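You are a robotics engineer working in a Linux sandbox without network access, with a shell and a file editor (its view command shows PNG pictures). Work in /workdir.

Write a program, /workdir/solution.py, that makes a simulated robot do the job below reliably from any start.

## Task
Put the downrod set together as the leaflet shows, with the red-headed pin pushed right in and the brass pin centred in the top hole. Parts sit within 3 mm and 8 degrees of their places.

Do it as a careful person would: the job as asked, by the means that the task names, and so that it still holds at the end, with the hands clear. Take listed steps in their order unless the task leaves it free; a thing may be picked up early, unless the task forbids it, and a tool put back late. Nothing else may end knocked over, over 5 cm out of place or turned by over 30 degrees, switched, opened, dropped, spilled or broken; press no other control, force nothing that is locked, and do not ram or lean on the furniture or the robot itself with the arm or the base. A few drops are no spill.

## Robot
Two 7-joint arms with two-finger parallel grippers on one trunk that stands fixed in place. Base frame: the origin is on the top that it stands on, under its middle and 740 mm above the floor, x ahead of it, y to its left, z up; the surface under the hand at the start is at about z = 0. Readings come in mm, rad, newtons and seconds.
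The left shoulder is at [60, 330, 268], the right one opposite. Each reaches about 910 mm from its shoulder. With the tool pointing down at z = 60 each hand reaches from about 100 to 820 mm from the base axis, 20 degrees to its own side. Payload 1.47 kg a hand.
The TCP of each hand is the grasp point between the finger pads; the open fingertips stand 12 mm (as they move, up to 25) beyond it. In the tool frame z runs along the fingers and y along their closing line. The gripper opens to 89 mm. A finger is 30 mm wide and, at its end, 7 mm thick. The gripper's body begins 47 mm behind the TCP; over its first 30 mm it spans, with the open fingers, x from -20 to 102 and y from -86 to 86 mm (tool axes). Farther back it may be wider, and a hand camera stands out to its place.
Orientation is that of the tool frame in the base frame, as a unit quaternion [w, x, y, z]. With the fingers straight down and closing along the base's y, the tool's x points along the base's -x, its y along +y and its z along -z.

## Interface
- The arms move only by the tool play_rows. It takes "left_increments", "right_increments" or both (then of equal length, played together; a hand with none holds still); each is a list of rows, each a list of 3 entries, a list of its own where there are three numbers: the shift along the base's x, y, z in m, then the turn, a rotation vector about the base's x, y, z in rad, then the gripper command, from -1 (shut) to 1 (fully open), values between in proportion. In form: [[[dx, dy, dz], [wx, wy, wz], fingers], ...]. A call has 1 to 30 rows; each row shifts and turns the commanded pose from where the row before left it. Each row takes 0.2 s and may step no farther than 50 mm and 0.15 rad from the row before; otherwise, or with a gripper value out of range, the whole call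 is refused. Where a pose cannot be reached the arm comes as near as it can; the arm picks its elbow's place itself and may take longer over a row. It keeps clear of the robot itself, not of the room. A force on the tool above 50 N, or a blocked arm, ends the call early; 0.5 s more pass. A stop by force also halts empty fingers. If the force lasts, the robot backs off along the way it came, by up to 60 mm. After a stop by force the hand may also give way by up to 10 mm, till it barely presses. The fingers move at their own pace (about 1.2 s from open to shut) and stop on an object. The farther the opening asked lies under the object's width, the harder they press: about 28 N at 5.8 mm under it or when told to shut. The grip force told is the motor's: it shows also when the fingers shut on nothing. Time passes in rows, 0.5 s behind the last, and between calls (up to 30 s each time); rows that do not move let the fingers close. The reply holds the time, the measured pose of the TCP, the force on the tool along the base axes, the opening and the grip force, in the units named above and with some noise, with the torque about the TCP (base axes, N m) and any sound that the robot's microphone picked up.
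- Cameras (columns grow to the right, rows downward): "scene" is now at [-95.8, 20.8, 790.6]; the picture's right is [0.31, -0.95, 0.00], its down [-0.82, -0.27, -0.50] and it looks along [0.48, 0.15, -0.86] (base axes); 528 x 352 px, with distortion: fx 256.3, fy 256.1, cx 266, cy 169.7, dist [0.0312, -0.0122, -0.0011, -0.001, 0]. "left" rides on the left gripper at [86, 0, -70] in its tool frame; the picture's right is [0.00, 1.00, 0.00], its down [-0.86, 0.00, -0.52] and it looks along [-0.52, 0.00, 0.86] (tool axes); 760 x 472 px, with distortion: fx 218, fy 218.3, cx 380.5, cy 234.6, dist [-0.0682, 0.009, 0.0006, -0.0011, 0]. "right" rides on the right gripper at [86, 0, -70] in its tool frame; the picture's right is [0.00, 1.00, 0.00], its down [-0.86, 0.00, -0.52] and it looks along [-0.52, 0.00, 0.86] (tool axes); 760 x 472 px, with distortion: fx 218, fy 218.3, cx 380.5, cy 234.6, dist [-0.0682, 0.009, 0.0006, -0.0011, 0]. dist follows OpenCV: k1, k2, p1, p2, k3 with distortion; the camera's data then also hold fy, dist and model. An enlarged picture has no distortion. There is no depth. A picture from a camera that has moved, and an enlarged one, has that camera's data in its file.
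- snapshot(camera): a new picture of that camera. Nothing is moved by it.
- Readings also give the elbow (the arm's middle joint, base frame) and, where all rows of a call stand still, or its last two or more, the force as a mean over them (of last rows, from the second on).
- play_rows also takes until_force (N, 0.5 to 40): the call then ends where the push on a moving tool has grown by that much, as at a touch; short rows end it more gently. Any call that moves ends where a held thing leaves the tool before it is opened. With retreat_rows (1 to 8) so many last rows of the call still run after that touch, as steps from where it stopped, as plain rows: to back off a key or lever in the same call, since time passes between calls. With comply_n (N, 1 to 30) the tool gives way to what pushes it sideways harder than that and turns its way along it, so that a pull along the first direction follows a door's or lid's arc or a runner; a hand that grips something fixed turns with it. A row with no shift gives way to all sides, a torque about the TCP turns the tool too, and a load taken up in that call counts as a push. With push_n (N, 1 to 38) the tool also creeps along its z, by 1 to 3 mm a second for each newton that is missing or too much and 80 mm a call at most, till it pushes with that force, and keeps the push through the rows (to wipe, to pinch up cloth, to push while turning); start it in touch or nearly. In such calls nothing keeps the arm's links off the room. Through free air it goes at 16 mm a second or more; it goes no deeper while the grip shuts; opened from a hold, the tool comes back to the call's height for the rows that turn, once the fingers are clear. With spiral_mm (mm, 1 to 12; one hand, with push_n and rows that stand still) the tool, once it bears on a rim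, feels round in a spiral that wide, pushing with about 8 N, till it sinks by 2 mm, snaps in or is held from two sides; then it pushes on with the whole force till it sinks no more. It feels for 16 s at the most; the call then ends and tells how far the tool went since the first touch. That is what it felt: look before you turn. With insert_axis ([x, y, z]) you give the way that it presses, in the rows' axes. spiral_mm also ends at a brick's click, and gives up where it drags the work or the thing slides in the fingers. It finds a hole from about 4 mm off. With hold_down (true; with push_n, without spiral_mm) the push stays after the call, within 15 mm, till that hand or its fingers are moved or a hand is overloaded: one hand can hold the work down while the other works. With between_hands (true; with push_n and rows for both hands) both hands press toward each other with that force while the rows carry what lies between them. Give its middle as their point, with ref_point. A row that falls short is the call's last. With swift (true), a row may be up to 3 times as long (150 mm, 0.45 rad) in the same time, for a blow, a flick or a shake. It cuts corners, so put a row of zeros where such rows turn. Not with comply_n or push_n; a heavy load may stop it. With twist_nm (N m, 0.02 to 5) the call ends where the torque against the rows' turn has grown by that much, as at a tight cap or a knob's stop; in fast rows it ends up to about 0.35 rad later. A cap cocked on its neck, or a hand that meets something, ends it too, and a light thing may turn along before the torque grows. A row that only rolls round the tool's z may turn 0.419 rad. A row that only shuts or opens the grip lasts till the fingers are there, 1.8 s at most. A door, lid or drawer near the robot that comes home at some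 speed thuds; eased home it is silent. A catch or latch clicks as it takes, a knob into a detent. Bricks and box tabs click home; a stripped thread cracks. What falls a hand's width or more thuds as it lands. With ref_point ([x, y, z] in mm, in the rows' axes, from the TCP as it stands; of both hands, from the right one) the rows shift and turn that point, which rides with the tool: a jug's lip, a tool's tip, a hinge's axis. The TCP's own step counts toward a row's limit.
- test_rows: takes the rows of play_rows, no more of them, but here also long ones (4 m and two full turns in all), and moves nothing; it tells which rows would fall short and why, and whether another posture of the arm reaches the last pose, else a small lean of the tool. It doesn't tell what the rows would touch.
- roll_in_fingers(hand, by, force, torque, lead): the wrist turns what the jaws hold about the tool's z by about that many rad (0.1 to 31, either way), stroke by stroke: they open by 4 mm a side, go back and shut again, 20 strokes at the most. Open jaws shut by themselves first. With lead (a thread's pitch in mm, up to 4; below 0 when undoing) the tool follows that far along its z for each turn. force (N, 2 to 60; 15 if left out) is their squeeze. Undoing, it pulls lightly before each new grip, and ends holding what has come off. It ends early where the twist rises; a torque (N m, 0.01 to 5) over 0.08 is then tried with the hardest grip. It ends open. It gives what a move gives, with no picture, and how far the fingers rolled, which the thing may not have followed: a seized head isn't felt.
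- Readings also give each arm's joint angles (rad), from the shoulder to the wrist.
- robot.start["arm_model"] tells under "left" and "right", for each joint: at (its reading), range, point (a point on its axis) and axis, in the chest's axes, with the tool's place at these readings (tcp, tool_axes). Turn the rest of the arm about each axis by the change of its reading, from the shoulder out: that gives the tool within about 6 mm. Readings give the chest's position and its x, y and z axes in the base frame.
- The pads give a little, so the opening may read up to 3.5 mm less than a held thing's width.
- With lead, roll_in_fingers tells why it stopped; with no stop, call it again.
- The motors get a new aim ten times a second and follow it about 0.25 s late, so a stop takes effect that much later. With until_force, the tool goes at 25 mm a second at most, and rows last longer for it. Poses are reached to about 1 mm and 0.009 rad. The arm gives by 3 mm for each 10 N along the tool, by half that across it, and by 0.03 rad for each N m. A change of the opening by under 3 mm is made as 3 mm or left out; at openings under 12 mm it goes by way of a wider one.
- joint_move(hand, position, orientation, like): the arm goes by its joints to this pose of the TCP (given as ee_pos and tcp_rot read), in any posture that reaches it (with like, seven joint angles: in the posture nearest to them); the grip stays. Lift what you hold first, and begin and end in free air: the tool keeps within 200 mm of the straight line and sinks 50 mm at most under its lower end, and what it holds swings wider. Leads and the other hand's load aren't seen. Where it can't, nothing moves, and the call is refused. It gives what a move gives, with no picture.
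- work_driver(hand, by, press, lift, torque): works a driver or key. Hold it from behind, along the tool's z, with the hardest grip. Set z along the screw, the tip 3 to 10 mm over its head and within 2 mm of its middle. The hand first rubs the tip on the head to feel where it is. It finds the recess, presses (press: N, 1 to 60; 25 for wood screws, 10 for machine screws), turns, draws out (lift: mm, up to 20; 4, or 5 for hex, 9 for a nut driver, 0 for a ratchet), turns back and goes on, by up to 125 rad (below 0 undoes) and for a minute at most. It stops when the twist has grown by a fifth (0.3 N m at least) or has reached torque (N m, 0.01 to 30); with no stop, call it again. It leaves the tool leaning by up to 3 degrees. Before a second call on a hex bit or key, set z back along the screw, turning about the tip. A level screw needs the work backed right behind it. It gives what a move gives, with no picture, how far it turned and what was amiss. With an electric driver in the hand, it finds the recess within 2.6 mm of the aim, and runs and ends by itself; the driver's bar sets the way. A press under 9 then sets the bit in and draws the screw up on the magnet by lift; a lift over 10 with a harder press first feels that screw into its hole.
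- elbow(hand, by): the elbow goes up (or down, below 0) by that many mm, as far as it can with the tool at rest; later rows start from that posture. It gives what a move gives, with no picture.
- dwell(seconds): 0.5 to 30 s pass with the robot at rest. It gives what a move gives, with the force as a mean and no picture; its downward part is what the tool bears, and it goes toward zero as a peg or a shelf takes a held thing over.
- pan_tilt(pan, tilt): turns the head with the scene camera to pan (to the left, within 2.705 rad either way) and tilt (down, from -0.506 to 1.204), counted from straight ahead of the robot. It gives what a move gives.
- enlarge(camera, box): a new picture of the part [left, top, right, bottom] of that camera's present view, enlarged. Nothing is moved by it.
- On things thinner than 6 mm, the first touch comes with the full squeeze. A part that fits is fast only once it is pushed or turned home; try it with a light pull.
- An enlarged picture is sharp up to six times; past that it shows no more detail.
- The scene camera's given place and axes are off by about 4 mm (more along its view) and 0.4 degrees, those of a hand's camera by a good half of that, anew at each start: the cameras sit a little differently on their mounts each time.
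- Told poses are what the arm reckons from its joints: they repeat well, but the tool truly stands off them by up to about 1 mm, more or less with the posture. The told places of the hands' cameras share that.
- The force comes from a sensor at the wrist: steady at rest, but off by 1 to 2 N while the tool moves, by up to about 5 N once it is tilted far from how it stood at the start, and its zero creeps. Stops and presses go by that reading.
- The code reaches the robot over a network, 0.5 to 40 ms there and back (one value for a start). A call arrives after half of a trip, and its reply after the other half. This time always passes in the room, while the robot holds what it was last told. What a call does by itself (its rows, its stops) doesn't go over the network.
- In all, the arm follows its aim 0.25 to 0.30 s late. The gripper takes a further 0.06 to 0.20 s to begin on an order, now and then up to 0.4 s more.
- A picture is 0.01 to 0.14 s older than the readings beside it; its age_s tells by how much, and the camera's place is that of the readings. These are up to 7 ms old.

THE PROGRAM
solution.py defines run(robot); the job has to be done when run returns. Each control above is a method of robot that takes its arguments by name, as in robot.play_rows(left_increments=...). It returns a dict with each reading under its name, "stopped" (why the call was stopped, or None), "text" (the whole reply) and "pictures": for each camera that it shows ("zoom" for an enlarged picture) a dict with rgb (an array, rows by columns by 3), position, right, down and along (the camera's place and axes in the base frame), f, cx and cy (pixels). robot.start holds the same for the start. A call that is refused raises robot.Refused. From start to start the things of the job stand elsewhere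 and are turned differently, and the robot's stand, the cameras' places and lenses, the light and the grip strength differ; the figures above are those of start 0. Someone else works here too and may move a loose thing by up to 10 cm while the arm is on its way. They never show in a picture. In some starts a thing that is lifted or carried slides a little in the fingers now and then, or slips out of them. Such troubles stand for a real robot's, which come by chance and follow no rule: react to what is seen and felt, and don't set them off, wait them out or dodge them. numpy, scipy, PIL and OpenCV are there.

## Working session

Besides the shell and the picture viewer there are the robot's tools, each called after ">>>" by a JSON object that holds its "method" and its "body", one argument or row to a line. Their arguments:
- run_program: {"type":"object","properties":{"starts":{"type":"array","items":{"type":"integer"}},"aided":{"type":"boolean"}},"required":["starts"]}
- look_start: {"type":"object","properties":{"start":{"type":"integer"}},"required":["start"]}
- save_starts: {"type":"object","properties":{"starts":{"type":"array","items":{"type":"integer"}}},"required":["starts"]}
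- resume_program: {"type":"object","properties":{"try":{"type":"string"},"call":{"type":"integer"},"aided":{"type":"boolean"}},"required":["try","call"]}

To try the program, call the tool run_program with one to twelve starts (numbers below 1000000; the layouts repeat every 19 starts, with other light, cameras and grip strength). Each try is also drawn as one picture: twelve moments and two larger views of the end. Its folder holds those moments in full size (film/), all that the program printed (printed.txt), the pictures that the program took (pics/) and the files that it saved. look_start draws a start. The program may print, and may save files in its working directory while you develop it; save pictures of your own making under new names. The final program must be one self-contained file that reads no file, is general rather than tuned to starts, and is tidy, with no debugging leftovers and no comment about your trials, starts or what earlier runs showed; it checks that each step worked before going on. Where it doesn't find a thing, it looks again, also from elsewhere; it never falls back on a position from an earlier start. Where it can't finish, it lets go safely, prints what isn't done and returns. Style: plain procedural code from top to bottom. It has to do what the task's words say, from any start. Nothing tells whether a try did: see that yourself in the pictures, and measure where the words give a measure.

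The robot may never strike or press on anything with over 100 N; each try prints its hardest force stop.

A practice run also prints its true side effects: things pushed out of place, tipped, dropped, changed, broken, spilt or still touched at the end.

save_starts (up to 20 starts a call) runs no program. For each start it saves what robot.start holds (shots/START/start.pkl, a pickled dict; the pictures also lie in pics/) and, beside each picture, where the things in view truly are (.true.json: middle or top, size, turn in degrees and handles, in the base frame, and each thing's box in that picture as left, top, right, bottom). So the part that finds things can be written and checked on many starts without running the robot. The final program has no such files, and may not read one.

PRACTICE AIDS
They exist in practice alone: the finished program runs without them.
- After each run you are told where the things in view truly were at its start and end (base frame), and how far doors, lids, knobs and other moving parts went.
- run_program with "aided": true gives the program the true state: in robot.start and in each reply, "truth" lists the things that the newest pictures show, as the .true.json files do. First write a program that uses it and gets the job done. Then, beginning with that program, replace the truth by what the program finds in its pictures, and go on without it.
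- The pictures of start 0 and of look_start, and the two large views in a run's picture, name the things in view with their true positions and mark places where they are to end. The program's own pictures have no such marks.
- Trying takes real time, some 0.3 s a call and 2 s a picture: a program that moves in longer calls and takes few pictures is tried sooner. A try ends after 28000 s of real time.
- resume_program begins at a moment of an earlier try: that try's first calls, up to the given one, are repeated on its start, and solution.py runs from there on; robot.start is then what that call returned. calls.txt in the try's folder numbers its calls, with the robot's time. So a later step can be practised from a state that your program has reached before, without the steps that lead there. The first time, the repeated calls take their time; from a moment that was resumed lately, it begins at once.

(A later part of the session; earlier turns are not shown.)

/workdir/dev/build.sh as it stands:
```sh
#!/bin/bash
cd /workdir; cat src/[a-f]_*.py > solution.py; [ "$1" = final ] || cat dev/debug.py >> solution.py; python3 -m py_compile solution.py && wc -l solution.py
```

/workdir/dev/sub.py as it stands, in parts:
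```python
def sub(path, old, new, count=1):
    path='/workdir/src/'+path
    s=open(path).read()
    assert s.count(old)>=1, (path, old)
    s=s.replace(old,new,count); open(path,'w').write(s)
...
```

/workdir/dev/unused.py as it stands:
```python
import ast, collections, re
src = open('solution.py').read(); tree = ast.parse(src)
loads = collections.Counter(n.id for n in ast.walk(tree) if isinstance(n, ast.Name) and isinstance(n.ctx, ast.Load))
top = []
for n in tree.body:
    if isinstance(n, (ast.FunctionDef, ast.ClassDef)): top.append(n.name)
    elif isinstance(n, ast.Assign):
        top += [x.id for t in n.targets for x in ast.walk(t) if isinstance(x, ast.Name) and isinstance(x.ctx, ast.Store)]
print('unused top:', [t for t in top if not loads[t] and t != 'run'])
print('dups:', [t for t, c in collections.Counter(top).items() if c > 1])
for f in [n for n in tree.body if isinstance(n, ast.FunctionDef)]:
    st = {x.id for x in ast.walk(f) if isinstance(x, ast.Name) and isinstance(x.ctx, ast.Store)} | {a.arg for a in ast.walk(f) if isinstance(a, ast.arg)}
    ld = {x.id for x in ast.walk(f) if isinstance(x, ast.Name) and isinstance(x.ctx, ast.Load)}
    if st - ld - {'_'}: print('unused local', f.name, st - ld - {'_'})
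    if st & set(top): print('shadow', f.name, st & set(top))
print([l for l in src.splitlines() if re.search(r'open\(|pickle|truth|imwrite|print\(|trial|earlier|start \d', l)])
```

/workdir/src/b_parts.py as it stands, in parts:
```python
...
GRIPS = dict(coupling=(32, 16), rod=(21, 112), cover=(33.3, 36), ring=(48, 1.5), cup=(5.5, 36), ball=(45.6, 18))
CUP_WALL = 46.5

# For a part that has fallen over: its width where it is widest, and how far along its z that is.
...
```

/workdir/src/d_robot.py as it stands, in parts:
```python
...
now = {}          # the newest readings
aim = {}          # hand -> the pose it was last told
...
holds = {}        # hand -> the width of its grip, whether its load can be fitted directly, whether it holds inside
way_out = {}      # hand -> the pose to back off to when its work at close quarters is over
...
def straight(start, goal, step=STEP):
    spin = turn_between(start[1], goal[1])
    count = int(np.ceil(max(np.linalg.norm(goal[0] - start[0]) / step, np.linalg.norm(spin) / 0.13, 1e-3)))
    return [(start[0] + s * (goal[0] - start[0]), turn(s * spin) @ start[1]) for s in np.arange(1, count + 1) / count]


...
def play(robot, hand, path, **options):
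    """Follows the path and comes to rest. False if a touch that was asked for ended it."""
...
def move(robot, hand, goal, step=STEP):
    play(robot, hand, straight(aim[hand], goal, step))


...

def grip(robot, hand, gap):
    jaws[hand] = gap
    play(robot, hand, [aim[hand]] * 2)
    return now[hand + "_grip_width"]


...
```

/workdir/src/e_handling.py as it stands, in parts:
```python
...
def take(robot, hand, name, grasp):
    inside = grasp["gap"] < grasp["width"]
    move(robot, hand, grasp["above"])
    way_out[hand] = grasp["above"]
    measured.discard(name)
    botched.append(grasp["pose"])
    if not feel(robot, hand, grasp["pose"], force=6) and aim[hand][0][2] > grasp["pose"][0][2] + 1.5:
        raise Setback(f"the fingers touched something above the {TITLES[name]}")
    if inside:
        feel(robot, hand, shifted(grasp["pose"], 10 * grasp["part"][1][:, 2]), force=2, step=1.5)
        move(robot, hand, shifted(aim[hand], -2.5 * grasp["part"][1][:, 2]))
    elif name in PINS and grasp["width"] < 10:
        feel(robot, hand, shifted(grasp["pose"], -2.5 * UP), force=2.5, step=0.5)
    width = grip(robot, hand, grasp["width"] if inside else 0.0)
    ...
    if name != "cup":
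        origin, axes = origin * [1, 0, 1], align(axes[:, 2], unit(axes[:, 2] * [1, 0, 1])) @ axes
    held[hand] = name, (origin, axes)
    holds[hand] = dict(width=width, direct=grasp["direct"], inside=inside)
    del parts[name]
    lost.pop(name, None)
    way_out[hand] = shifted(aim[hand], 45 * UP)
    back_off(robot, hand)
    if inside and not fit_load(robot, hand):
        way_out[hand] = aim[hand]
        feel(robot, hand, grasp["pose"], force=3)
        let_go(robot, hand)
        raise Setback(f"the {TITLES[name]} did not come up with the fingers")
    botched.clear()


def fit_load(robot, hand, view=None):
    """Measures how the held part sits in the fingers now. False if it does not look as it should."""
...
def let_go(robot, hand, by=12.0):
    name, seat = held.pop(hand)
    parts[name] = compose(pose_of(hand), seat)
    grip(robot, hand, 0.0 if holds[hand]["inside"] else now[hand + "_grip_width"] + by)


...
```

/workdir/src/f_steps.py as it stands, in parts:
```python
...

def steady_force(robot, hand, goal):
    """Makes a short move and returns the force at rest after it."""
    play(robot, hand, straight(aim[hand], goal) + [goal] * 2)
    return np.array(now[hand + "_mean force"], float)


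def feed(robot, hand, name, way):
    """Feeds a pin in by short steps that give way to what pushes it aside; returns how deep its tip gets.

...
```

```bash
cd /workdir && grep -n "attitude cup meas\|take cup\|SETBACK\|grip<\|feel<take\|move<take\|back_off\|put_down" runs/065_start309/log.txt | grep -v "fit cup" | cut -c1-190 | head -34; grep "fit cup \(take\|put_down\)" runs/065_start309/log.txt | awk '{k=$1" "$4; if($7>m[k])m[k]=$7} END{for(k in m)print k,m[k]}' | sort -n
```

```text
16: 420.8   attitude cup measure<close_in # [4] 0.61 mid [193.75 -37.64  27.89] axis [ 0.01 -0.1  -0.99]
19: 432.0   attitude cup measure<close_in # [4, 5] 0.70 mid [193.9  -40.3   25.47] axis [-0.   -0.06 -1.  ]
20: 432.0   take cup {'cost': 10.9, 'room': 30.0, 'direct': 0.0}
21: 435.8 r move<take 1 [200.  -40.9 115.7] yaw 149 lean 43 F [-0.4, 0.3, 0.1] w 0.0 q [ 1.1 -0.1 -0.4  2.6  0.7  1.1 -2.4]  
22: 438.7 r feel<take 10 [200.6 -40.9  70.2] yaw 149 lean 43 F [-0.2, 0.2, 0.2] w 0.0 q [ 1.1  0.1 -0.4  2.6  0.9  1.1 -2.5]  
23: 440.4 r feel<take 7 [200.4 -42.1  64.6] yaw 149 lean 43 F [-0.4, 0.1, 0.0] w 0.0 q [ 1.1  0.1 -0.4  2.6  0.9  1.  -2.6] stopped in row 6 (right hand): the force on the tool changed by as
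24: 441.6 r move<take 1 [200.2 -41.1  67. ] yaw 149 lean 43 F [-0.1, 0.0, -0.2] w 0.0 q [ 1.1  0.1 -0.4  2.6  0.9  1.1 -2.6]  
25: 443.7 r grip<take 2 [199.4 -40.8  67.5] yaw 149 lean 44 F [-2.6, 0.6, 2.4] w 26.0 q [ 1.1  0.1 -0.4  2.6  0.9  1.1 -2.6]  
26: 445.2 r move<back_off 3 [199.8 -41.6 111.7] yaw 149 lean 43 F [-0.4, -0.1, -1.0] w 26.0 q [ 1.1 -0.1 -0.4  2.6  0.7  1.1 -2.4]  
57: 450.1 r feel<take 9 [200.3 -41.4  70. ] yaw 149 lean 43 F [-0.3, 0.2, -0.4] w 26.0 q [ 1.1  0.1 -0.4  2.6  0.8  1.1 -2.5]  
58: 452.4 r grip<let_go 2 [200.1 -41.4  69.8] yaw 149 lean 43 F [-0.2, 0.2, 0.2] w 0.0 q [ 1.1  0.1 -0.4  2.6  0.8  1.1 -2.5]  
59: 452.4 !! SETBACK the ceiling cup did not come up with the fingers
60: 453.8 r grip<retreat 2 [200.1 -41.4  69.8] yaw 149 lean 43 F [-0.2, 0.2, 0.2] w 0.0 q [ 1.1  0.1 -0.4  2.6  0.8  1.1 -2.5]  
61: 455.3 r move<back_off 3 [200.1 -41.5 111.6] yaw 149 lean 44 F [-0.5, 0.1, 0.0] w 0.0 q [ 1.1 -0.1 -0.4  2.6  0.8  1.1 -2.4]  
67: 466.0   attitude cup measure<close_in # [9] 0.63 mid [198.35 -40.94  28.27] axis [-0.13  0.   -0.99]
70: 475.1   attitude cup measure<close_in # [9, 10] 0.57 mid [195.87 -40.65  25.3 ] axis [-0.03  0.01 -1.  ]
71: 475.1   take cup {'cost': 11.0, 'room': 30.0, 'direct': 0.0}
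72: 479.0 r move<take 1 [193.6 -34.2 115. ] yaw 121 lean 44 F [-0.3, -0.1, 0.0] w 0.0 q [ 1.2  0.2  0.3  2.2 -0.5  1.4 -0.4]  
73: 482.0 r feel<take 10 [193.4 -34.4  70.1] yaw 121 lean 44 F [-0.2, -0.1, 0.3] w 0.0 q [ 1.2  0.3  0.3  2.2 -0.5  1.3 -0.3]  
74: 483.8 r feel<take 7 [193.4 -34.2  63.6] yaw 121 lean 44 F [-0.5, 0.1, 0.3] w 0.0 q [ 1.2  0.3  0.3  2.2 -0.5  1.3 -0.3] stopped in row 7 (right hand): the force on the tool changed by as
75: 484.9 r move<take 1 [193.5 -34.   65.6] yaw 121 lean 44 F [-0.2, 0.2, -0.1] w 0.0 q [ 1.2  0.3  0.3  2.2 -0.5  1.3 -0.3]  
76: 486.9 r grip<take 2 [193.6 -33.9  66.3] yaw 121 lean 44 F [-0.6, -0.4, 2.6] w 26.4 q [ 1.2  0.3  0.3  2.2 -0.5  1.3 -0.3]  
77: 488.4 r move<back_off 3 [193.8 -34.1 110.8] yaw 121 lean 44 F [-0.3, 0.1, -1.0] w 26.0 q [ 1.2  0.2  0.3  2.2 -0.5  1.4 -0.4]  
138: 497.6 r put_down<fetch 16 [ 271.4 -218.2  101. ] yaw 121 lean 52 F [-0.3, 0.0, -0.6] w 26.0 q [ 1.2 -0.5 -1.4  2.8  0.3  1.  -2.3]  
170: 502.3 r move<put_down 1 [ 271.9 -217.3   97. ] yaw 121 lean 52 F [-0.1, 0.0, -0.6] w 26.0 q [ 0.8 -0.1 -0.9  2.7  0.6  1.2 -2.6]  
171: 505.2 r feel<put_down 10 [ 272.2 -217.3   48. ] yaw 121 lean 52 F [0.3, -0.4, 0.6] w 26.0 q [ 0.8  0.2 -0.9  2.7  0.9  1.2 -2.9]  
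172: 507.1 r grip<let_go 2 [ 271.8 -217.3   47.5] yaw 121 lean 52 F [0.1, 0.0, 0.0] w 0.0 q [ 0.8  0.2 -0.9  2.7  0.9  1.2 -2.9]  
173: 508.0 r move<back_off 6 [ 283.1 -235.9   64.4] yaw 121 lean 52 F [-0.4, 0.2, 0.0] w 0.0 q [ 0.8  0.1 -0.9  2.6  0.8  1.3 -2.9] stopped in row 3 (right hand): the held thing left the too
174: 508.0 !! SETBACK stopped in row 3 (right hand): the held thing left the tool; the commanded pose is now the measured one
188: 528.2   attitude cup measure<close_in # [17] 0.79 mid [ 273.2  -217.67   23.12] axis [0.01 0.   1.  ]
191: 535.4   attitude cup measure<close_in # [17, 18] 0.77 mid [ 273.05 -217.84   22.66] axis [0.01 0.   1.  ]
193: 535.4   take cup {'cost': 0.0, 'room': 30.0, 'direct': 1.0}
194: 539.8 r move<take 1 [ 296.5 -258.4  106.4] yaw 30 lean 0 F [-0.3, 0.1, 0.5] w 24.0 q [ 0.3 -0.6  0.   3.   0.   0.8 -0.2]  
195: 542.7 r feel<take 10 [ 296.2 -257.8   61. ] yaw 30 lean 0 F [-0.3, 0.0, 0.2] w 24.0 q [ 0.3 -0.4  0.   3.   0.   0.6 -0.2]  
445.2 take<take 0.43
488.4 put_down<fetch 0.50
488.4 take<take 0.50
498.9 put_down<fetch 0.51
```

```bash
cd /workdir && PYTHONPATH=dev:$PYTHONPATH python3 - <<'E'
from sub import *
sub('f_steps.py', '''def steady_force(robot, hand, goal):
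    """Makes a short move and returns the force at rest after it."""
    play(robot, hand, straight(aim[hand], goal) + [goal] * 2)
    return np.array(now[hand + "_mean force"], float)


''', '')
sub('d_robot.py', '''def grip(robot, hand, gap):
''', '''def steady_force(robot, hand, goal):
    """Makes a short move and returns the force at rest after it."""
    play(robot, hand, straight(aim[hand], goal) + [goal] * 2)
    return np.array(now[hand + "_mean force"], float)


def grip(robot, hand, gap):
''')
sub('e_handling.py', '''    move(robot, hand, grasp["above"])
    way_out[hand] = grasp["above"]
''', '''    move(robot, hand, grasp["above"])
    unladen = steady_force(robot, hand, aim[hand])[2] if inside else None
    way_out[hand] = grasp["above"]
''')
sub('e_handling.py', '''    if inside and not fit_load(robot, hand):
''', '''    if inside and unladen - steady_force(robot, hand, aim[hand])[2] < CUP_WEIGHT / 2 and not fit_load(robot, hand):
''')
sub('b_parts.py', '''CUP_WALL = 46.5
''', '''CUP_WALL, CUP_WEIGHT = 46.5, 0.75
''')
sub('e_handling.py', '''    grip(robot, hand, 0.0 if holds[hand]["inside"] else''', '''    grip(robot, hand, 2.0 if holds[hand]["inside"] else''')
E
dev/build.sh && cat dev/tail309.py >> solution.py
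```

```text
2218 solution.py
```

>>> {"method": "resume_program", "body": {
  "try": "040_start309",
  "call": 257
}}

```text
start 309: the program ran to its end; ended at 660 s after 169 calls; force stops 0; side effects: none; picture: runs/066_start309/film.png
truly, at the start (base frame, mm): motor coupling middle [230.0, 341.0, 18.0], turned 80.0 degrees; short downrod middle [370.0, 355.0, 73.0], turned -60.0 degrees; red-headed pin middle [233.0, -134.0, 5.0], turned -26.0 degrees; coupling cover middle [136.0, 130.0, 23.0], turned 108.0 degrees; trim ring middle [173.0, 16.0, 6.0], turned 174.0 degrees; ceiling cup middle [343.0, -154.0, 23.0], turned -1.0 degrees; hanger ball middle [351.0, 176.0, 15.0], turned 52.0 degrees; brass pin middle [271.0, -46.0, 6.0], turned -100.0 degrees; downrod leaflet middle [597.0, 38.0, 133.0], turned -84.0 degrees
truly, at the end (base frame, mm): motor coupling middle [244.0, 173.0, 18.0], turned 73.0 degrees; short downrod middle [244.0, 173.0, 78.0], turned -107.0 degrees; coupling cover middle [245.0, 173.0, 29.0], turned 101.0 degrees; trim ring middle [245.0, 173.0, 58.0], turned 172.0 degrees; ceiling cup middle [245.0, 173.0, 86.0], turned 94.0 degrees; hanger ball middle [245.0, 173.0, 81.0], turned -38.0 degrees; brass pin middle [245.0, 173.0, 133.0], turned -106.0 degrees
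The downrod set is together.
```

```bash
cd /workdir && d=$(ls -d runs/06*_start309 | tail -1); echo $d; grep -n "attitude cup meas\|take cup\|SETBACK\|grip<\|feel<take\|move<take\|back_off\|put_down\|step" $d/log.txt | grep -v "fit cup" | cut -c1-190 | head -20; dev/build.sh && cat dev/tail340.py >> solution.py
```

```text
runs/066_start309
17: 418.1   attitude cup measure<close_in # [4] 0.70 mid [195.63 -43.52  26.01] axis [-0.05  0.02 -1.  ]
19: 428.7   attitude cup measure<close_in # [4, 5] 0.59 mid [195.19 -43.1   25.12] axis [-0.04  0.03 -1.  ]
20: 428.7   take cup {'cost': 10.7, 'room': 30.0, 'direct': 0.0}
21: 432.6 r move<take 1 [194.4 -36.4 114.7] yaw 106 lean 43 F [-0.3, 0.0, -0.1] w 0.0 q [ 1.2  0.2  0.2  2.2 -0.3  1.5 -0.3]  
22: 434.2     step [0. 0. 0.] at [194.5 -36.5 114.7] F [-0.29 -0.01 -0.17]
23: 437.1 r feel<take 10 [194.8 -36.5  69.5] yaw 105 lean 43 F [-0.7, 0.0, -0.3] w 0.0 q [ 1.2  0.3  0.2  2.2 -0.4  1.4 -0.3]  
24: 438.9 r feel<take 7 [194.9 -36.5  64.4] yaw 105 lean 43 F [-0.5, 0.1, -0.1] w 0.0 q [ 1.2  0.3  0.2  2.2 -0.4  1.4 -0.3] stopped in row 6 (right hand): the force on the tool changed by a
25: 440.0 r move<take 1 [194.7 -36.9  67.2] yaw 105 lean 43 F [-0.2, 0.1, 0.0] w 0.0 q [ 1.2  0.3  0.2  2.2 -0.4  1.4 -0.3]  
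26: 442.3 r grip<take 2 [194.8 -36.9  67.6] yaw 105 lean 43 F [-0.4, 0.4, 0.2] w 26.4 q [ 1.2  0.3  0.2  2.2 -0.4  1.4 -0.3]  
27: 443.9 r move<back_off 3 [195.  -37.4 112. ] yaw 105 lean 43 F [-0.2, 0.0, -1.1] w 26.0 q [ 1.2  0.2  0.2  2.2 -0.3  1.5 -0.3]  
28: 445.4     step [0. 0. 0.] at [195.  -37.4 112. ] F [-0.28  0.02 -1.19]
59: 452.1 r put_down<fetch 15 [ 270.3 -222.8  103.9] yaw 117 lean 52 F [-0.1, -0.1, -0.6] w 26.0 q [ 1.1 -0.6 -1.4  2.8  0.1  1.  -2.2]  
91: 457.0 r move<put_down 1 [ 269.2 -220.5   99. ] yaw 117 lean 52 F [-0.3, 0.0, -0.9] w 26.0 q [ 0.6 -0.2 -0.8  2.8  0.6  1.2 -2.6]  
92: 460.1 r feel<put_down 11 [ 269.1 -220.4   49.5] yaw 117 lean 52 F [-0.4, -0.1, -0.5] w 26.0 q [ 0.7  0.1 -0.8  2.7  0.9  1.2 -2.9]  
93: 462.5 r grip<let_go 2 [ 269.8 -220.3   49.5] yaw 117 lean 52 F [-0.1, -0.3, -0.3] w 0.4 q [ 0.7  0.1 -0.8  2.7  0.9  1.2 -2.9]  
94: 464.6 r move<back_off 6 [ 297.5 -276.9  100.2] yaw 117 lean 52 F [-0.1, -0.4, 0.8] w 1.6 q [ 0.6 -0.  -0.9  2.6  0.6  1.3 -2.8]  
103: 478.0   attitude cup measure<close_in # [10] 0.81 mid [ 289.36 -247.23   23.1 ] axis [0. 0. 1.]
106: 485.4   attitude cup measure<close_in # [10, 11] 0.78 mid [ 289.15 -247.26   22.98] axis [0. 0. 1.]
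108: 485.4   take cup {'cost': 0.0, 'room': 30.0, 'direct': 1.0}
109: 490.0 r move<take 1 [ 266.6 -207.5  106.1] yaw 30 lean 0 F [-0.3, 0.2, 0.1] w 24.4 q [ 0.5 -0.7  0.   3.   0.   0.8 -0. ]  
2218 solution.py
```

>>> {"method": "resume_program", "body": {
  "try": "053_start340",
  "call": 279
}}

```text
start 340: the program ran to its end; ended at 802 s after 212 calls; force stops 0; side effects: none; picture: runs/067_start340/film.png
truly, at the start (base frame, mm): motor coupling middle [191.0, 104.0, 18.0], turned 108.0 degrees; short downrod middle [370.0, 355.0, 73.0], turned -60.0 degrees; red-headed pin middle [172.0, -18.0, 5.0], turned 27.0 degrees; coupling cover middle [217.0, 219.0, 23.0], turned 30.0 degrees; trim ring middle [345.0, 209.0, 6.0], turned -10.0 degrees; ceiling cup middle [219.0, -118.0, 23.0], turned 66.0 degrees; hanger ball middle [424.0, 114.0, 15.0], turned -2.0 degrees; brass pin middle [333.0, 136.0, 3.0], turned -95.0 degrees; downrod leaflet middle [593.0, 36.0, 133.0], turned -98.0 degrees
truly, at the end (base frame, mm): motor coupling middle [195.0, 85.0, 18.0], turned 30.0 degrees; short downrod middle [195.0, 85.0, 78.0], turned -150.0 degrees; coupling cover middle [195.0, 85.0, 29.0], turned -23.0 degrees; trim ring middle [195.0, 86.0, 58.0], turned -73.0 degrees; ceiling cup middle [194.0, 85.0, 86.0], turned 11.0 degrees; hanger ball middle [195.0, 85.0, 81.0], turned -91.0 degrees; brass pin middle [194.0, 84.0, 133.0], turned -150.0 degrees
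The downrod set is together.
```

```bash
cd /workdir && dev/build.sh final && python3 dev/unused.py; awk 'length>120' solution.py; python3 -m pyflakes solution.py 2>/dev/null; python3 -c "import ast;ast.parse(open('solution.py').read())"; grep -n "open(\|pickle\|truth\|_say\|print(" solution.py; cp solution.py dev/final_068.py; cp -r src src_bak_068; diff dev/final_052.py solution.py; sed -n 1,40p solution.py
```

```text
2132 solution.py
unused top: []
dups: []
['            print(setback)', '        print(f"Nothing is done: {setback}")', '            print(f"{TITLES[to_do[0]]}: {setback}")', '    print("Not done: " + ", ".join(TITLES[name] for name in to_do) if to_do else "The downrod set is together.")']
2112:            print(setback)
2120:        print(f"Nothing is done: {setback}")
2129:            print(f"{TITLES[to_do[0]]}: {setback}")
2132:    print("Not done: " + ", ".join(TITLES[name] for name in to_do) if to_do else "The downrod set is together.")
183c183
< CUP_WALL = 46.5
---
> CUP_WALL, CUP_WEIGHT = 46.5, 0.75
653c653
< holds = {}        # hand -> the width of its grip, and whether its load can be fitted directly from it
---
> holds = {}        # hand -> the width of its grip, whether its load can be fitted directly, whether it holds inside
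972a973,978
> def steady_force(robot, hand, goal):
>     """Makes a short move and returns the force at rest after it."""
>     play(robot, hand, straight(aim[hand], goal) + [goal] * 2)
>     return np.array(now[hand + "_mean force"], float)
> 
> 
1314,1320c1320,1330
<     """A cup that leans on something is still taken by its wall. One that seems upturned first gets a close look."""
<     if axes[2, 2] < 0:
<         if name in measured:
<             raise Setback(f"the {TITLES[name]} lies mouth down, where it is too wide for the fingers")
<         origin, axes = flat(middle_of(name, (origin, axes))), LEVEL
<     for grasp in standing_grasps(name, np.zeros(3), LEVEL):
<         yield dict(grasp, pose=compose((origin, align(UP, axes[:, 2])), grasp["pose"]))
---
>     """A cup that leans on something is still taken by its wall.
> 
>     Mouth down it is too wide and too smooth, so the corners of the shut fingers go into its hole to spread there."""
>     if axes[2, 2] > 0:
>         for grasp in standing_grasps(name, np.zeros(3), LEVEL):
>             yield dict(grasp, pose=compose((origin, align(UP, axes[:, 2])), grasp["pose"]))
>         return
>     for yaw, side in itertools.product(np.radians(np.arange(0, 360, 15)), (1, -1)):
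>         tool = align(-UP, axes[:, 2]) @ tool_axes(yaw, side * np.pi / 4)
>         yield dict(pose=(origin + 7.5 * axes[:, 2] - tool @ [15 * side, 0, fingertip(0)], tool), width=25, gap=0.0,
>                    direct=False, cost=40 * (1 + tool[2, 2]))
1434a1445
>     inside = grasp["gap"] < grasp["width"]
1435a1447
>     unladen = steady_force(robot, hand, aim[hand])[2] if inside else None
1441c1453,1456
<     if name in PINS and grasp["width"] < 10:
---
>     if inside:
>         feel(robot, hand, shifted(grasp["pose"], 10 * grasp["part"][1][:, 2]), force=2, step=1.5)
>         move(robot, hand, shifted(aim[hand], -2.5 * grasp["part"][1][:, 2]))
>     elif name in PINS and grasp["width"] < 10:
1443c1458
<     width = grip(robot, hand, 0.0)
---
>     width = grip(robot, hand, grasp["width"] if inside else 0.0)
1451c1466
<     holds[hand] = dict(width=width, direct=grasp["direct"])
---
>     holds[hand] = dict(width=width, direct=grasp["direct"], inside=inside)
1454d1468
<     botched.clear()
1456a1471,1476
>     if inside and unladen - steady_force(robot, hand, aim[hand])[2] < CUP_WEIGHT / 2 and not fit_load(robot, hand):
>         way_out[hand] = aim[hand]
>         feel(robot, hand, grasp["pose"], force=3)
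>         let_go(robot, hand)
>         raise Setback(f"the {TITLES[name]} did not come up with the fingers")
>     botched.clear()
1500c1520
<     grip(robot, hand, now[hand + "_grip_width"] + by)
---
>     grip(robot, hand, 2.0 if holds[hand]["inside"] else now[hand + "_grip_width"] + by)
1546a1567,1570
> def drawn_back(pose):
>     return shifted(pose, -80 * pose[1][:, 2])
> 
> 
1549a1574
>     A cup held in its hole is laid on its side, and rolls upright as the fingers are drawn back.
1552c1577
<     name, seat = held[hand]
---
>     (name, seat), inside = held[hand], holds[hand]["inside"]
1554c1579
<     limits = [np.pi] + [limit for limit in (1.42, 1.3, 1.1, 0.9, 0.7, 0.5) if limit < needed]
---
>     limits = [0.9, 0.7] if inside else [np.pi] + [limit for limit in (1.42, 1.3, 1.1, 0.9, 0.7, 0.5) if limit < needed]
1559a1585
>             poses = [goal, drawn_back(goal)] if inside else [goal]
1562c1588
<             cost = (rated + strain(hand, goal) + 25 * askew + sink
---
>             cost = (rated + max(strain(hand, pose) for pose in poses) + 25 * askew + sink
1564,1565c1590,1591
<             if cost < np.inf and sink < 14 and clearance([goal], points, obstacles) > 6:
<                 options.append(dict(cost=cost, hand=hand, goal=shifted(goal, 55 * UP), then=[goal],
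---
>             if cost < np.inf and sink < 14 and clearance(poses, points, obstacles) > 6:
>                 options.append(dict(cost=cost, hand=hand, goal=shifted(goal, 55 * UP), then=poses,
1578d1603
<     back_off(robot, hand)
1580a1606,1608
>     if inside:
>         way_out[hand] = drawn_back(aim[hand])
>     back_off(robot, hand)
1910,1915d1937
< 
< 
< def steady_force(robot, hand, goal):
<     """Makes a short move and returns the force at rest after it."""
<     play(robot, hand, straight(aim[hand], goal) + [goal] * 2)
<     return np.array(now[hand + "_mean force"], float)
"""Puts the downrod set together: coupling, rod, red-headed pin, cover, ring, cup, ball, brass pin.

Lengths are in mm and angles in rad. A pose is a pair (origin, axes) in the base frame. Every part
is a solid of revolution about its z; it is measured by fitting its outline to a hand's picture.
"""
import functools
import itertools

import cv2
import numpy as np
from scipy.optimize import least_squares
from scipy.spatial.transform import Rotation

UP = np.array([0.0, 0.0, 1.0])
LEVEL = np.eye(3)


class Setback(Exception):
    """A step did not work out; the text says what was seen or felt."""


# ---------------------------------------------------------------- geometry

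def turn(vector):
    return Rotation.from_rotvec(vector).as_matrix()


def turn_between(old, new):
    return Rotation.from_matrix(new @ old.T).as_rotvec()


def unit(v):
    return v / np.maximum(np.linalg.norm(v, axis=-1, keepdims=True), 1e-9)


def wrap(angle):
    return (angle + np.pi) % (2 * np.pi) - np.pi


def heading(angle):
```

>>> {"method": "run_program", "body": {
  "starts": [350,351,352,353,354,355,356,357,358,359]
}}

```text
start 350: the program ran to its end; ended at 705 s after 475 calls; force stops 0; side effects: none; picture: runs/068_start350/film.png
truly, at the start (base frame, mm): motor coupling middle [310.0, 264.0, 18.0], turned -53.0 degrees; short downrod middle [320.0, 505.0, 73.0], turned -60.0 degrees; red-headed pin middle [207.0, -13.0, 5.0], turned 39.0 degrees; coupling cover middle [125.0, 441.0, 23.0], turned 2.0 degrees; trim ring middle [149.0, 225.0, 6.0], turned -144.0 degrees; ceiling cup middle [366.0, 85.0, 23.0], turned -73.0 degrees; hanger ball middle [426.0, 275.0, 15.0], turned 72.0 degrees; brass pin middle [100.0, 150.0, 3.0], turned 90.0 degrees; downrod leaflet middle [592.0, 301.0, 133.0], turned -93.0 degrees
truly, at the end (base frame, mm): motor coupling middle [245.0, -132.0, 18.0], turned -75.0 degrees; short downrod middle [246.0, -133.0, 78.0], turned 105.0 degrees; red-headed pin middle [244.0, -127.0, 22.0], turned 104.0 degrees; coupling cover middle [245.0, -133.0, 29.0], turned -99.0 degrees; trim ring middle [246.0, -133.0, 58.0], turned 123.0 degrees; ceiling cup middle [245.0, -133.0, 86.0], turned 179.0 degrees; hanger ball middle [246.0, -133.0, 81.0], turned 56.0 degrees; brass pin middle [245.0, -132.0, 133.0], turned -74.0 degrees; downrod leaflet middle [592.0, 301.0, 133.0], turned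 -93.0 degrees
cover: the cover slipped out of the fingers
brass pin: the brass pin slipped out of the fingers
brass pin: the brass pin slipped out of the fingers
The downrod set is together.

start 351: the program ran to its end; ended at 492 s after 334 calls; force stops 0; side effects: none; picture: runs/068_start351/film.png
truly, at the start (base frame, mm): motor coupling middle [112.0, -138.0, 18.0], turned 145.0 degrees; short downrod middle [370.0, 255.0, 73.0], turned -60.0 degrees; red-headed pin middle [262.0, -124.0, 16.0], turned -90.0 degrees; coupling cover middle [494.0, 356.0, 23.0], turned 30.0 degrees; trim ring middle [218.0, 241.0, 6.0], turned 129.0 degrees; ceiling cup middle [184.0, 63.0, 23.0], turned 36.0 degrees; hanger ball middle [447.0, 3.0, 15.0], turned -70.0 degrees; brass pin middle [305.0, 57.0, 3.0], turned -42.0 degrees; downrod leaflet middle [617.0, 3.0, 133.0], turned -90.0 degrees
truly, at the end (base frame, mm): motor coupling middle [400.0, 132.0, 18.0], turned -180.0 degrees; short downrod middle [400.0, 132.0, 78.0], turned 0.0 degrees; red-headed pin middle [395.0, 133.0, 22.0], turned 180.0 degrees; coupling cover middle [400.0, 132.0, 29.0], turned 0.0 degrees; trim ring middle [400.0, 132.0, 58.0], turned 130.0 degrees; ceiling cup middle [400.0, 133.0, 86.0], turned 67.0 degrees; hanger ball middle [400.0, 132.0, 81.0], turned -54.0 degrees; brass pin middle [401.0, 133.0, 133.0], turned 0.0 degrees
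The downrod set is together.

start 352: the program ran to its end; ended at 501 s after 335 calls; force stops 0; side effects: none; picture: runs/068_start352/film.png
truly, at the start (base frame, mm): motor coupling middle [272.0, 62.0, 18.0], turned -144.0 degrees; short downrod middle [370.0, 255.0, 73.0], turned -60.0 degrees; red-headed pin middle [355.0, 8.0, 5.0], turned 95.0 degrees; coupling cover middle [401.0, -132.0, 23.0], turned 48.0 degrees; trim ring middle [118.0, 198.0, 6.0], turned 38.0 degrees; ceiling cup middle [213.0, -337.0, 23.0], turned -82.0 degrees; hanger ball middle [384.0, -278.0, 15.0], turned 34.0 degrees; brass pin middle [261.0, -54.0, 3.0], turned -43.0 degrees; downrod leaflet middle [581.0, -36.0, 133.0], turned -86.0 degrees
truly, at the end (base frame, mm): motor coupling middle [271.0, 109.0, 18.0], turned -120.0 degrees; short downrod middle [270.0, 109.0, 78.0], turned -119.0 degrees; red-headed pin middle [273.0, 114.0, 22.0], turned 61.0 degrees; coupling cover middle [271.0, 109.0, 29.0], turned 73.0 degrees; trim ring middle [270.0, 109.0, 58.0], turned 51.0 degrees; ceiling cup middle [270.0, 110.0, 86.0], turned 101.0 degrees; hanger ball middle [270.0, 109.0, 81.0], turned 76.0 degrees; brass pin middle [270.0, 109.0, 133.0], turned 61.0 degrees
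The downrod set is together.

start 353: the program ran to its end; ended at 515 s after 369 calls; force stops 0; side effects: none; picture: runs/068_start353/film.png
truly, at the start (base frame, mm): motor coupling middle [137.0, -241.0, 18.0], turned 30.0 degrees; short downrod middle [152.0, 88.0, 73.0], turned -15.0 degrees; red-headed pin middle [211.0, -294.0, 5.0], turned -128.0 degrees; coupling cover middle [195.0, -91.0, 23.0], turned -93.0 degrees; trim ring middle [288.0, 4.0, 6.0], turned -46.0 degrees; ceiling cup middle [517.0, -367.0, 23.0], turned 84.0 degrees; hanger ball middle [466.0, -169.0, 15.0], turned -73.0 degrees; brass pin middle [395.0, -121.0, 3.0], turned 17.0 degrees; downrod leaflet middle [526.0, 68.0, 133.0], turned -44.0 degrees
truly, at the end (base frame, mm): motor coupling middle [292.0, -119.0, 18.0], turned 48.0 degrees; short downrod middle [292.0, -119.0, 78.0], turned -134.0 degrees; red-headed pin middle [289.0, -123.0, 22.0], turned -133.0 degrees; coupling cover middle [292.0, -119.0, 29.0], turned -94.0 degrees; trim ring middle [292.0, -118.0, 58.0], turned -73.0 degrees; ceiling cup middle [293.0, -119.0, 86.0], turned 159.0 degrees; hanger ball middle [292.0, -118.0, 81.0], turned -58.0 degrees; brass pin middle [292.0, -119.0, 133.0], turned 46.0 degrees; downrod leaflet middle [526.0, 68.0, 133.0], turned -44.0 degrees
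The downrod set is together.

start 354: the program ran to its end; ended at 528 s after 364 calls; force stops 0; side effects: none; picture: runs/068_start354/film.png
truly, at the start (base frame, mm): motor coupling middle [412.0, 195.0, 18.0], turned -180.0 degrees; short downrod middle [370.0, 455.0, 73.0], turned -60.0 degrees; red-headed pin middle [80.0, 72.0, 5.0], turned 62.0 degrees; coupling cover middle [169.0, 128.0, 23.0], turned 176.0 degrees; trim ring middle [247.0, 285.0, 6.0], turned 112.0 degrees; ceiling cup middle [288.0, -125.0, 23.0], turned -161.0 degrees; hanger ball middle [347.0, 285.0, 15.0], turned -172.0 degrees; brass pin middle [367.0, 124.0, 3.0], turned -122.0 degrees; downrod leaflet middle [602.0, 229.0, 133.0], turned -94.0 degrees
truly, at the end (base frame, mm): motor coupling middle [380.0, -6.0, 18.0], turned 90.0 degrees; short downrod middle [380.0, -6.0, 78.0], turned -93.0 degrees; coupling cover middle [380.0, -6.0, 29.0], turned 170.0 degrees; trim ring middle [380.0, -7.0, 58.0], turned 70.0 degrees; ceiling cup middle [380.0, -6.0, 86.0], turned -176.0 degrees; hanger ball middle [380.0, -7.0, 81.0], turned 143.0 degrees; brass pin middle [380.0, -7.0, 133.0], turned -94.0 degrees
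The downrod set is together.

start 355: the program ran to its end; ended at 703 s after 458 calls; force stops 0; side effects: none; picture: runs/068_start355/film.png
truly, at the start (base frame, mm): motor coupling middle [353.0, -120.0, 18.0], turned -72.0 degrees; short downrod middle [370.0, 155.0, 73.0], turned -60.0 degrees; red-headed pin middle [188.0, -163.0, 5.0], turned 27.0 degrees; coupling cover middle [283.0, 61.0, 23.0], turned -179.0 degrees; trim ring middle [138.0, 82.0, 6.0], turned 71.0 degrees; ceiling cup middle [222.0, -397.0, 23.0], turned -82.0 degrees; hanger ball middle [233.0, -89.0, 15.0], turned 157.0 degrees; brass pin middle [429.0, -201.0, 3.0], turned 5.0 degrees; downrod leaflet middle [598.0, -75.0, 133.0], turned -84.0 degrees
truly, at the end (base frame, mm): motor coupling middle [362.0, -52.0, 18.0], turned -91.0 degrees; short downrod middle [362.0, -52.0, 78.0], turned -92.0 degrees; coupling cover middle [362.0, -51.0, 29.0], turned -178.0 degrees; trim ring middle [362.0, -51.0, 58.0], turned 85.0 degrees; ceiling cup middle [363.0, -51.0, 86.0], turned -112.0 degrees; hanger ball middle [362.0, -52.0, 81.0], turned 128.0 degrees; brass pin middle [361.0, -52.0, 133.0], turned 88.0 degrees
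coupling: cannot find the cover
The downrod set is together.

start 356: the program ran to its end; ended at 558 s after 386 calls; force stops 0; side effects: none; picture: runs/068_start356/film.png
truly, at the start (base frame, mm): motor coupling middle [362.0, 53.0, 18.0], turned -4.0 degrees; short downrod middle [320.0, 455.0, 73.0], turned -60.0 degrees; red-headed pin middle [212.0, 76.0, 16.0], turned -90.0 degrees; coupling cover middle [207.0, 336.0, 23.0], turned -14.0 degrees; trim ring middle [250.0, 203.0, 6.0], turned -165.0 degrees; ceiling cup middle [118.0, 205.0, 23.0], turned -2.0 degrees; hanger ball middle [105.0, 61.0, 15.0], turned -130.0 degrees; brass pin middle [356.0, 189.0, 3.0], turned 53.0 degrees; downrod leaflet middle [554.0, 242.0, 133.0], turned -82.0 degrees
truly, at the end (base frame, mm): motor coupling middle [308.0, -68.0, 18.0], turned -60.0 degrees; short downrod middle [308.0, -68.0, 78.0], turned -61.0 degrees; red-headed pin middle [311.0, -73.0, 22.0], turned -60.0 degrees; coupling cover middle [308.0, -68.0, 29.0], turned -77.0 degrees; trim ring middle [308.0, -68.0, 58.0], turned 162.0 degrees; ceiling cup middle [308.0, -68.0, 86.0], turned 118.0 degrees; hanger ball middle [308.0, -68.0, 81.0], turned -116.0 degrees; brass pin middle [309.0, -68.0, 133.0], turned -61.0 degrees; downrod leaflet middle [554.0, 242.0, 133.0], turned -82.0 degrees
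brass pin: the brass pin slipped out of the fingers
The downrod set is together.

start 357: the program ran to its end; ended at 827 s after 545 calls; force stops 0; side effects: none; picture: runs/068_start357/film.png
truly, at the start (base frame, mm): motor coupling middle [367.0, 138.0, 18.0], turned -14.0 degrees; short downrod middle [320.0, 405.0, 73.0], turned -60.0 degrees; red-headed pin middle [203.0, -74.0, 5.0], turned -59.0 degrees; coupling cover middle [190.0, 187.0, 23.0], turned -55.0 degrees; trim ring middle [86.0, 153.0, 6.0], turned -11.0 degrees; ceiling cup middle [93.0, -118.0, 23.0], turned 94.0 degrees; hanger ball middle [383.0, -8.0, 15.0], turned 18.0 degrees; brass pin middle [274.0, 128.0, 3.0], turned -62.0 degrees; downrod leaflet middle [579.0, 168.0, 133.0], turned -92.0 degrees
truly, at the end (base frame, mm): motor coupling middle [306.0, -139.0, 18.0], turned -59.0 degrees; short downrod middle [306.0, -138.0, 78.0], turned -60.0 degrees; red-headed pin middle [309.0, -143.0, 22.0], turned -60.0 degrees; coupling cover middle [306.0, -139.0, 29.0], turned -47.0 degrees; trim ring middle [306.0, -139.0, 58.0], turned 16.0 degrees; ceiling cup middle [307.0, -138.0, 86.0], turned 108.0 degrees; hanger ball middle [306.0, -138.0, 81.0], turned 8.0 degrees; brass pin middle [306.0, -138.0, 133.0], turned -60.0 degrees
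rod: the rod slipped out of the fingers
rod: the rod slipped out of the fingers
rod: the rod's holes are -4 degrees off, or it is not down
trim ring: the trim ring slipped out of the fingers
brass pin: the brass pin slipped out of the fingers
The downrod set is together.

start 358: the program ran to its end; ended at 561 s after 370 calls; force stops 0; side effects: none; picture: runs/068_start358/film.png
truly, at the start (base frame, mm): motor coupling middle [382.0, 180.0, 18.0], turned 32.0 degrees; short downrod middle [320.0, 405.0, 73.0], turned -60.0 degrees; red-headed pin middle [208.0, 95.0, 5.0], turned 8.0 degrees; coupling cover middle [170.0, 389.0, 23.0], turned 109.0 degrees; trim ring middle [76.0, 192.0, 6.0], turned 88.0 degrees; ceiling cup middle [332.0, -98.0, 23.0], turned -153.0 degrees; hanger ball middle [142.0, -26.0, 15.0], turned -99.0 degrees; brass pin middle [216.0, 203.0, 3.0], turned 76.0 degrees; downrod leaflet middle [585.0, 65.0, 133.0], turned -94.0 degrees
truly, at the end (base frame, mm): motor coupling middle [351.0, 129.0, 18.0], turned 75.0 degrees; short downrod middle [351.0, 129.0, 78.0], turned -105.0 degrees; red-headed pin middle [353.0, 134.0, 22.0], turned 75.0 degrees; coupling cover middle [351.0, 128.0, 29.0], turned 71.0 degrees; trim ring middle [351.0, 128.0, 58.0], turned -171.0 degrees; ceiling cup middle [352.0, 130.0, 86.0], turned -166.0 degrees; hanger ball middle [351.0, 128.0, 81.0], turned -53.0 degrees; brass pin middle [352.0, 128.0, 133.0], turned -105.0 degrees
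trim ring: the trim ring slipped out of the fingers
trim ring: the trim ring slipped out of the fingers
ceiling cup: the ceiling cup slipped out of the fingers
The downrod set is together.

start 359: the program ran to its end; ended at 546 s after 361 calls; force stops 0; side effects: none; picture: runs/068_start359/film.png
truly, at the start (base frame, mm): motor coupling middle [191.0, 104.0, 18.0], turned 108.0 degrees; short downrod middle [370.0, 355.0, 73.0], turned -60.0 degrees; red-headed pin middle [172.0, -18.0, 5.0], turned 27.0 degrees; coupling cover middle [217.0, 219.0, 23.0], turned 30.0 degrees; trim ring middle [345.0, 209.0, 6.0], turned -10.0 degrees; ceiling cup middle [219.0, -118.0, 23.0], turned 66.0 degrees; hanger ball middle [424.0, 114.0, 15.0], turned -2.0 degrees; brass pin middle [333.0, 136.0, 3.0], turned -95.0 degrees; downrod leaflet middle [593.0, 36.0, 133.0], turned -98.0 degrees
truly, at the end (base frame, mm): motor coupling middle [197.0, 89.0, 18.0], turned 30.0 degrees; short downrod middle [196.0, 89.0, 78.0], turned -150.0 degrees; red-headed pin middle [201.0, 91.0, 22.0], turned 30.0 degrees; coupling cover middle [197.0, 88.0, 29.0], turned -30.0 degrees; trim ring middle [196.0, 89.0, 58.0], turned -74.0 degrees; ceiling cup middle [197.0, 89.0, 86.0], turned -9.0 degrees; hanger ball middle [196.0, 88.0, 81.0], turned -91.0 degrees; brass pin middle [195.0, 88.0, 133.0], turned -150.0 degrees
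The downrod set is together.
```

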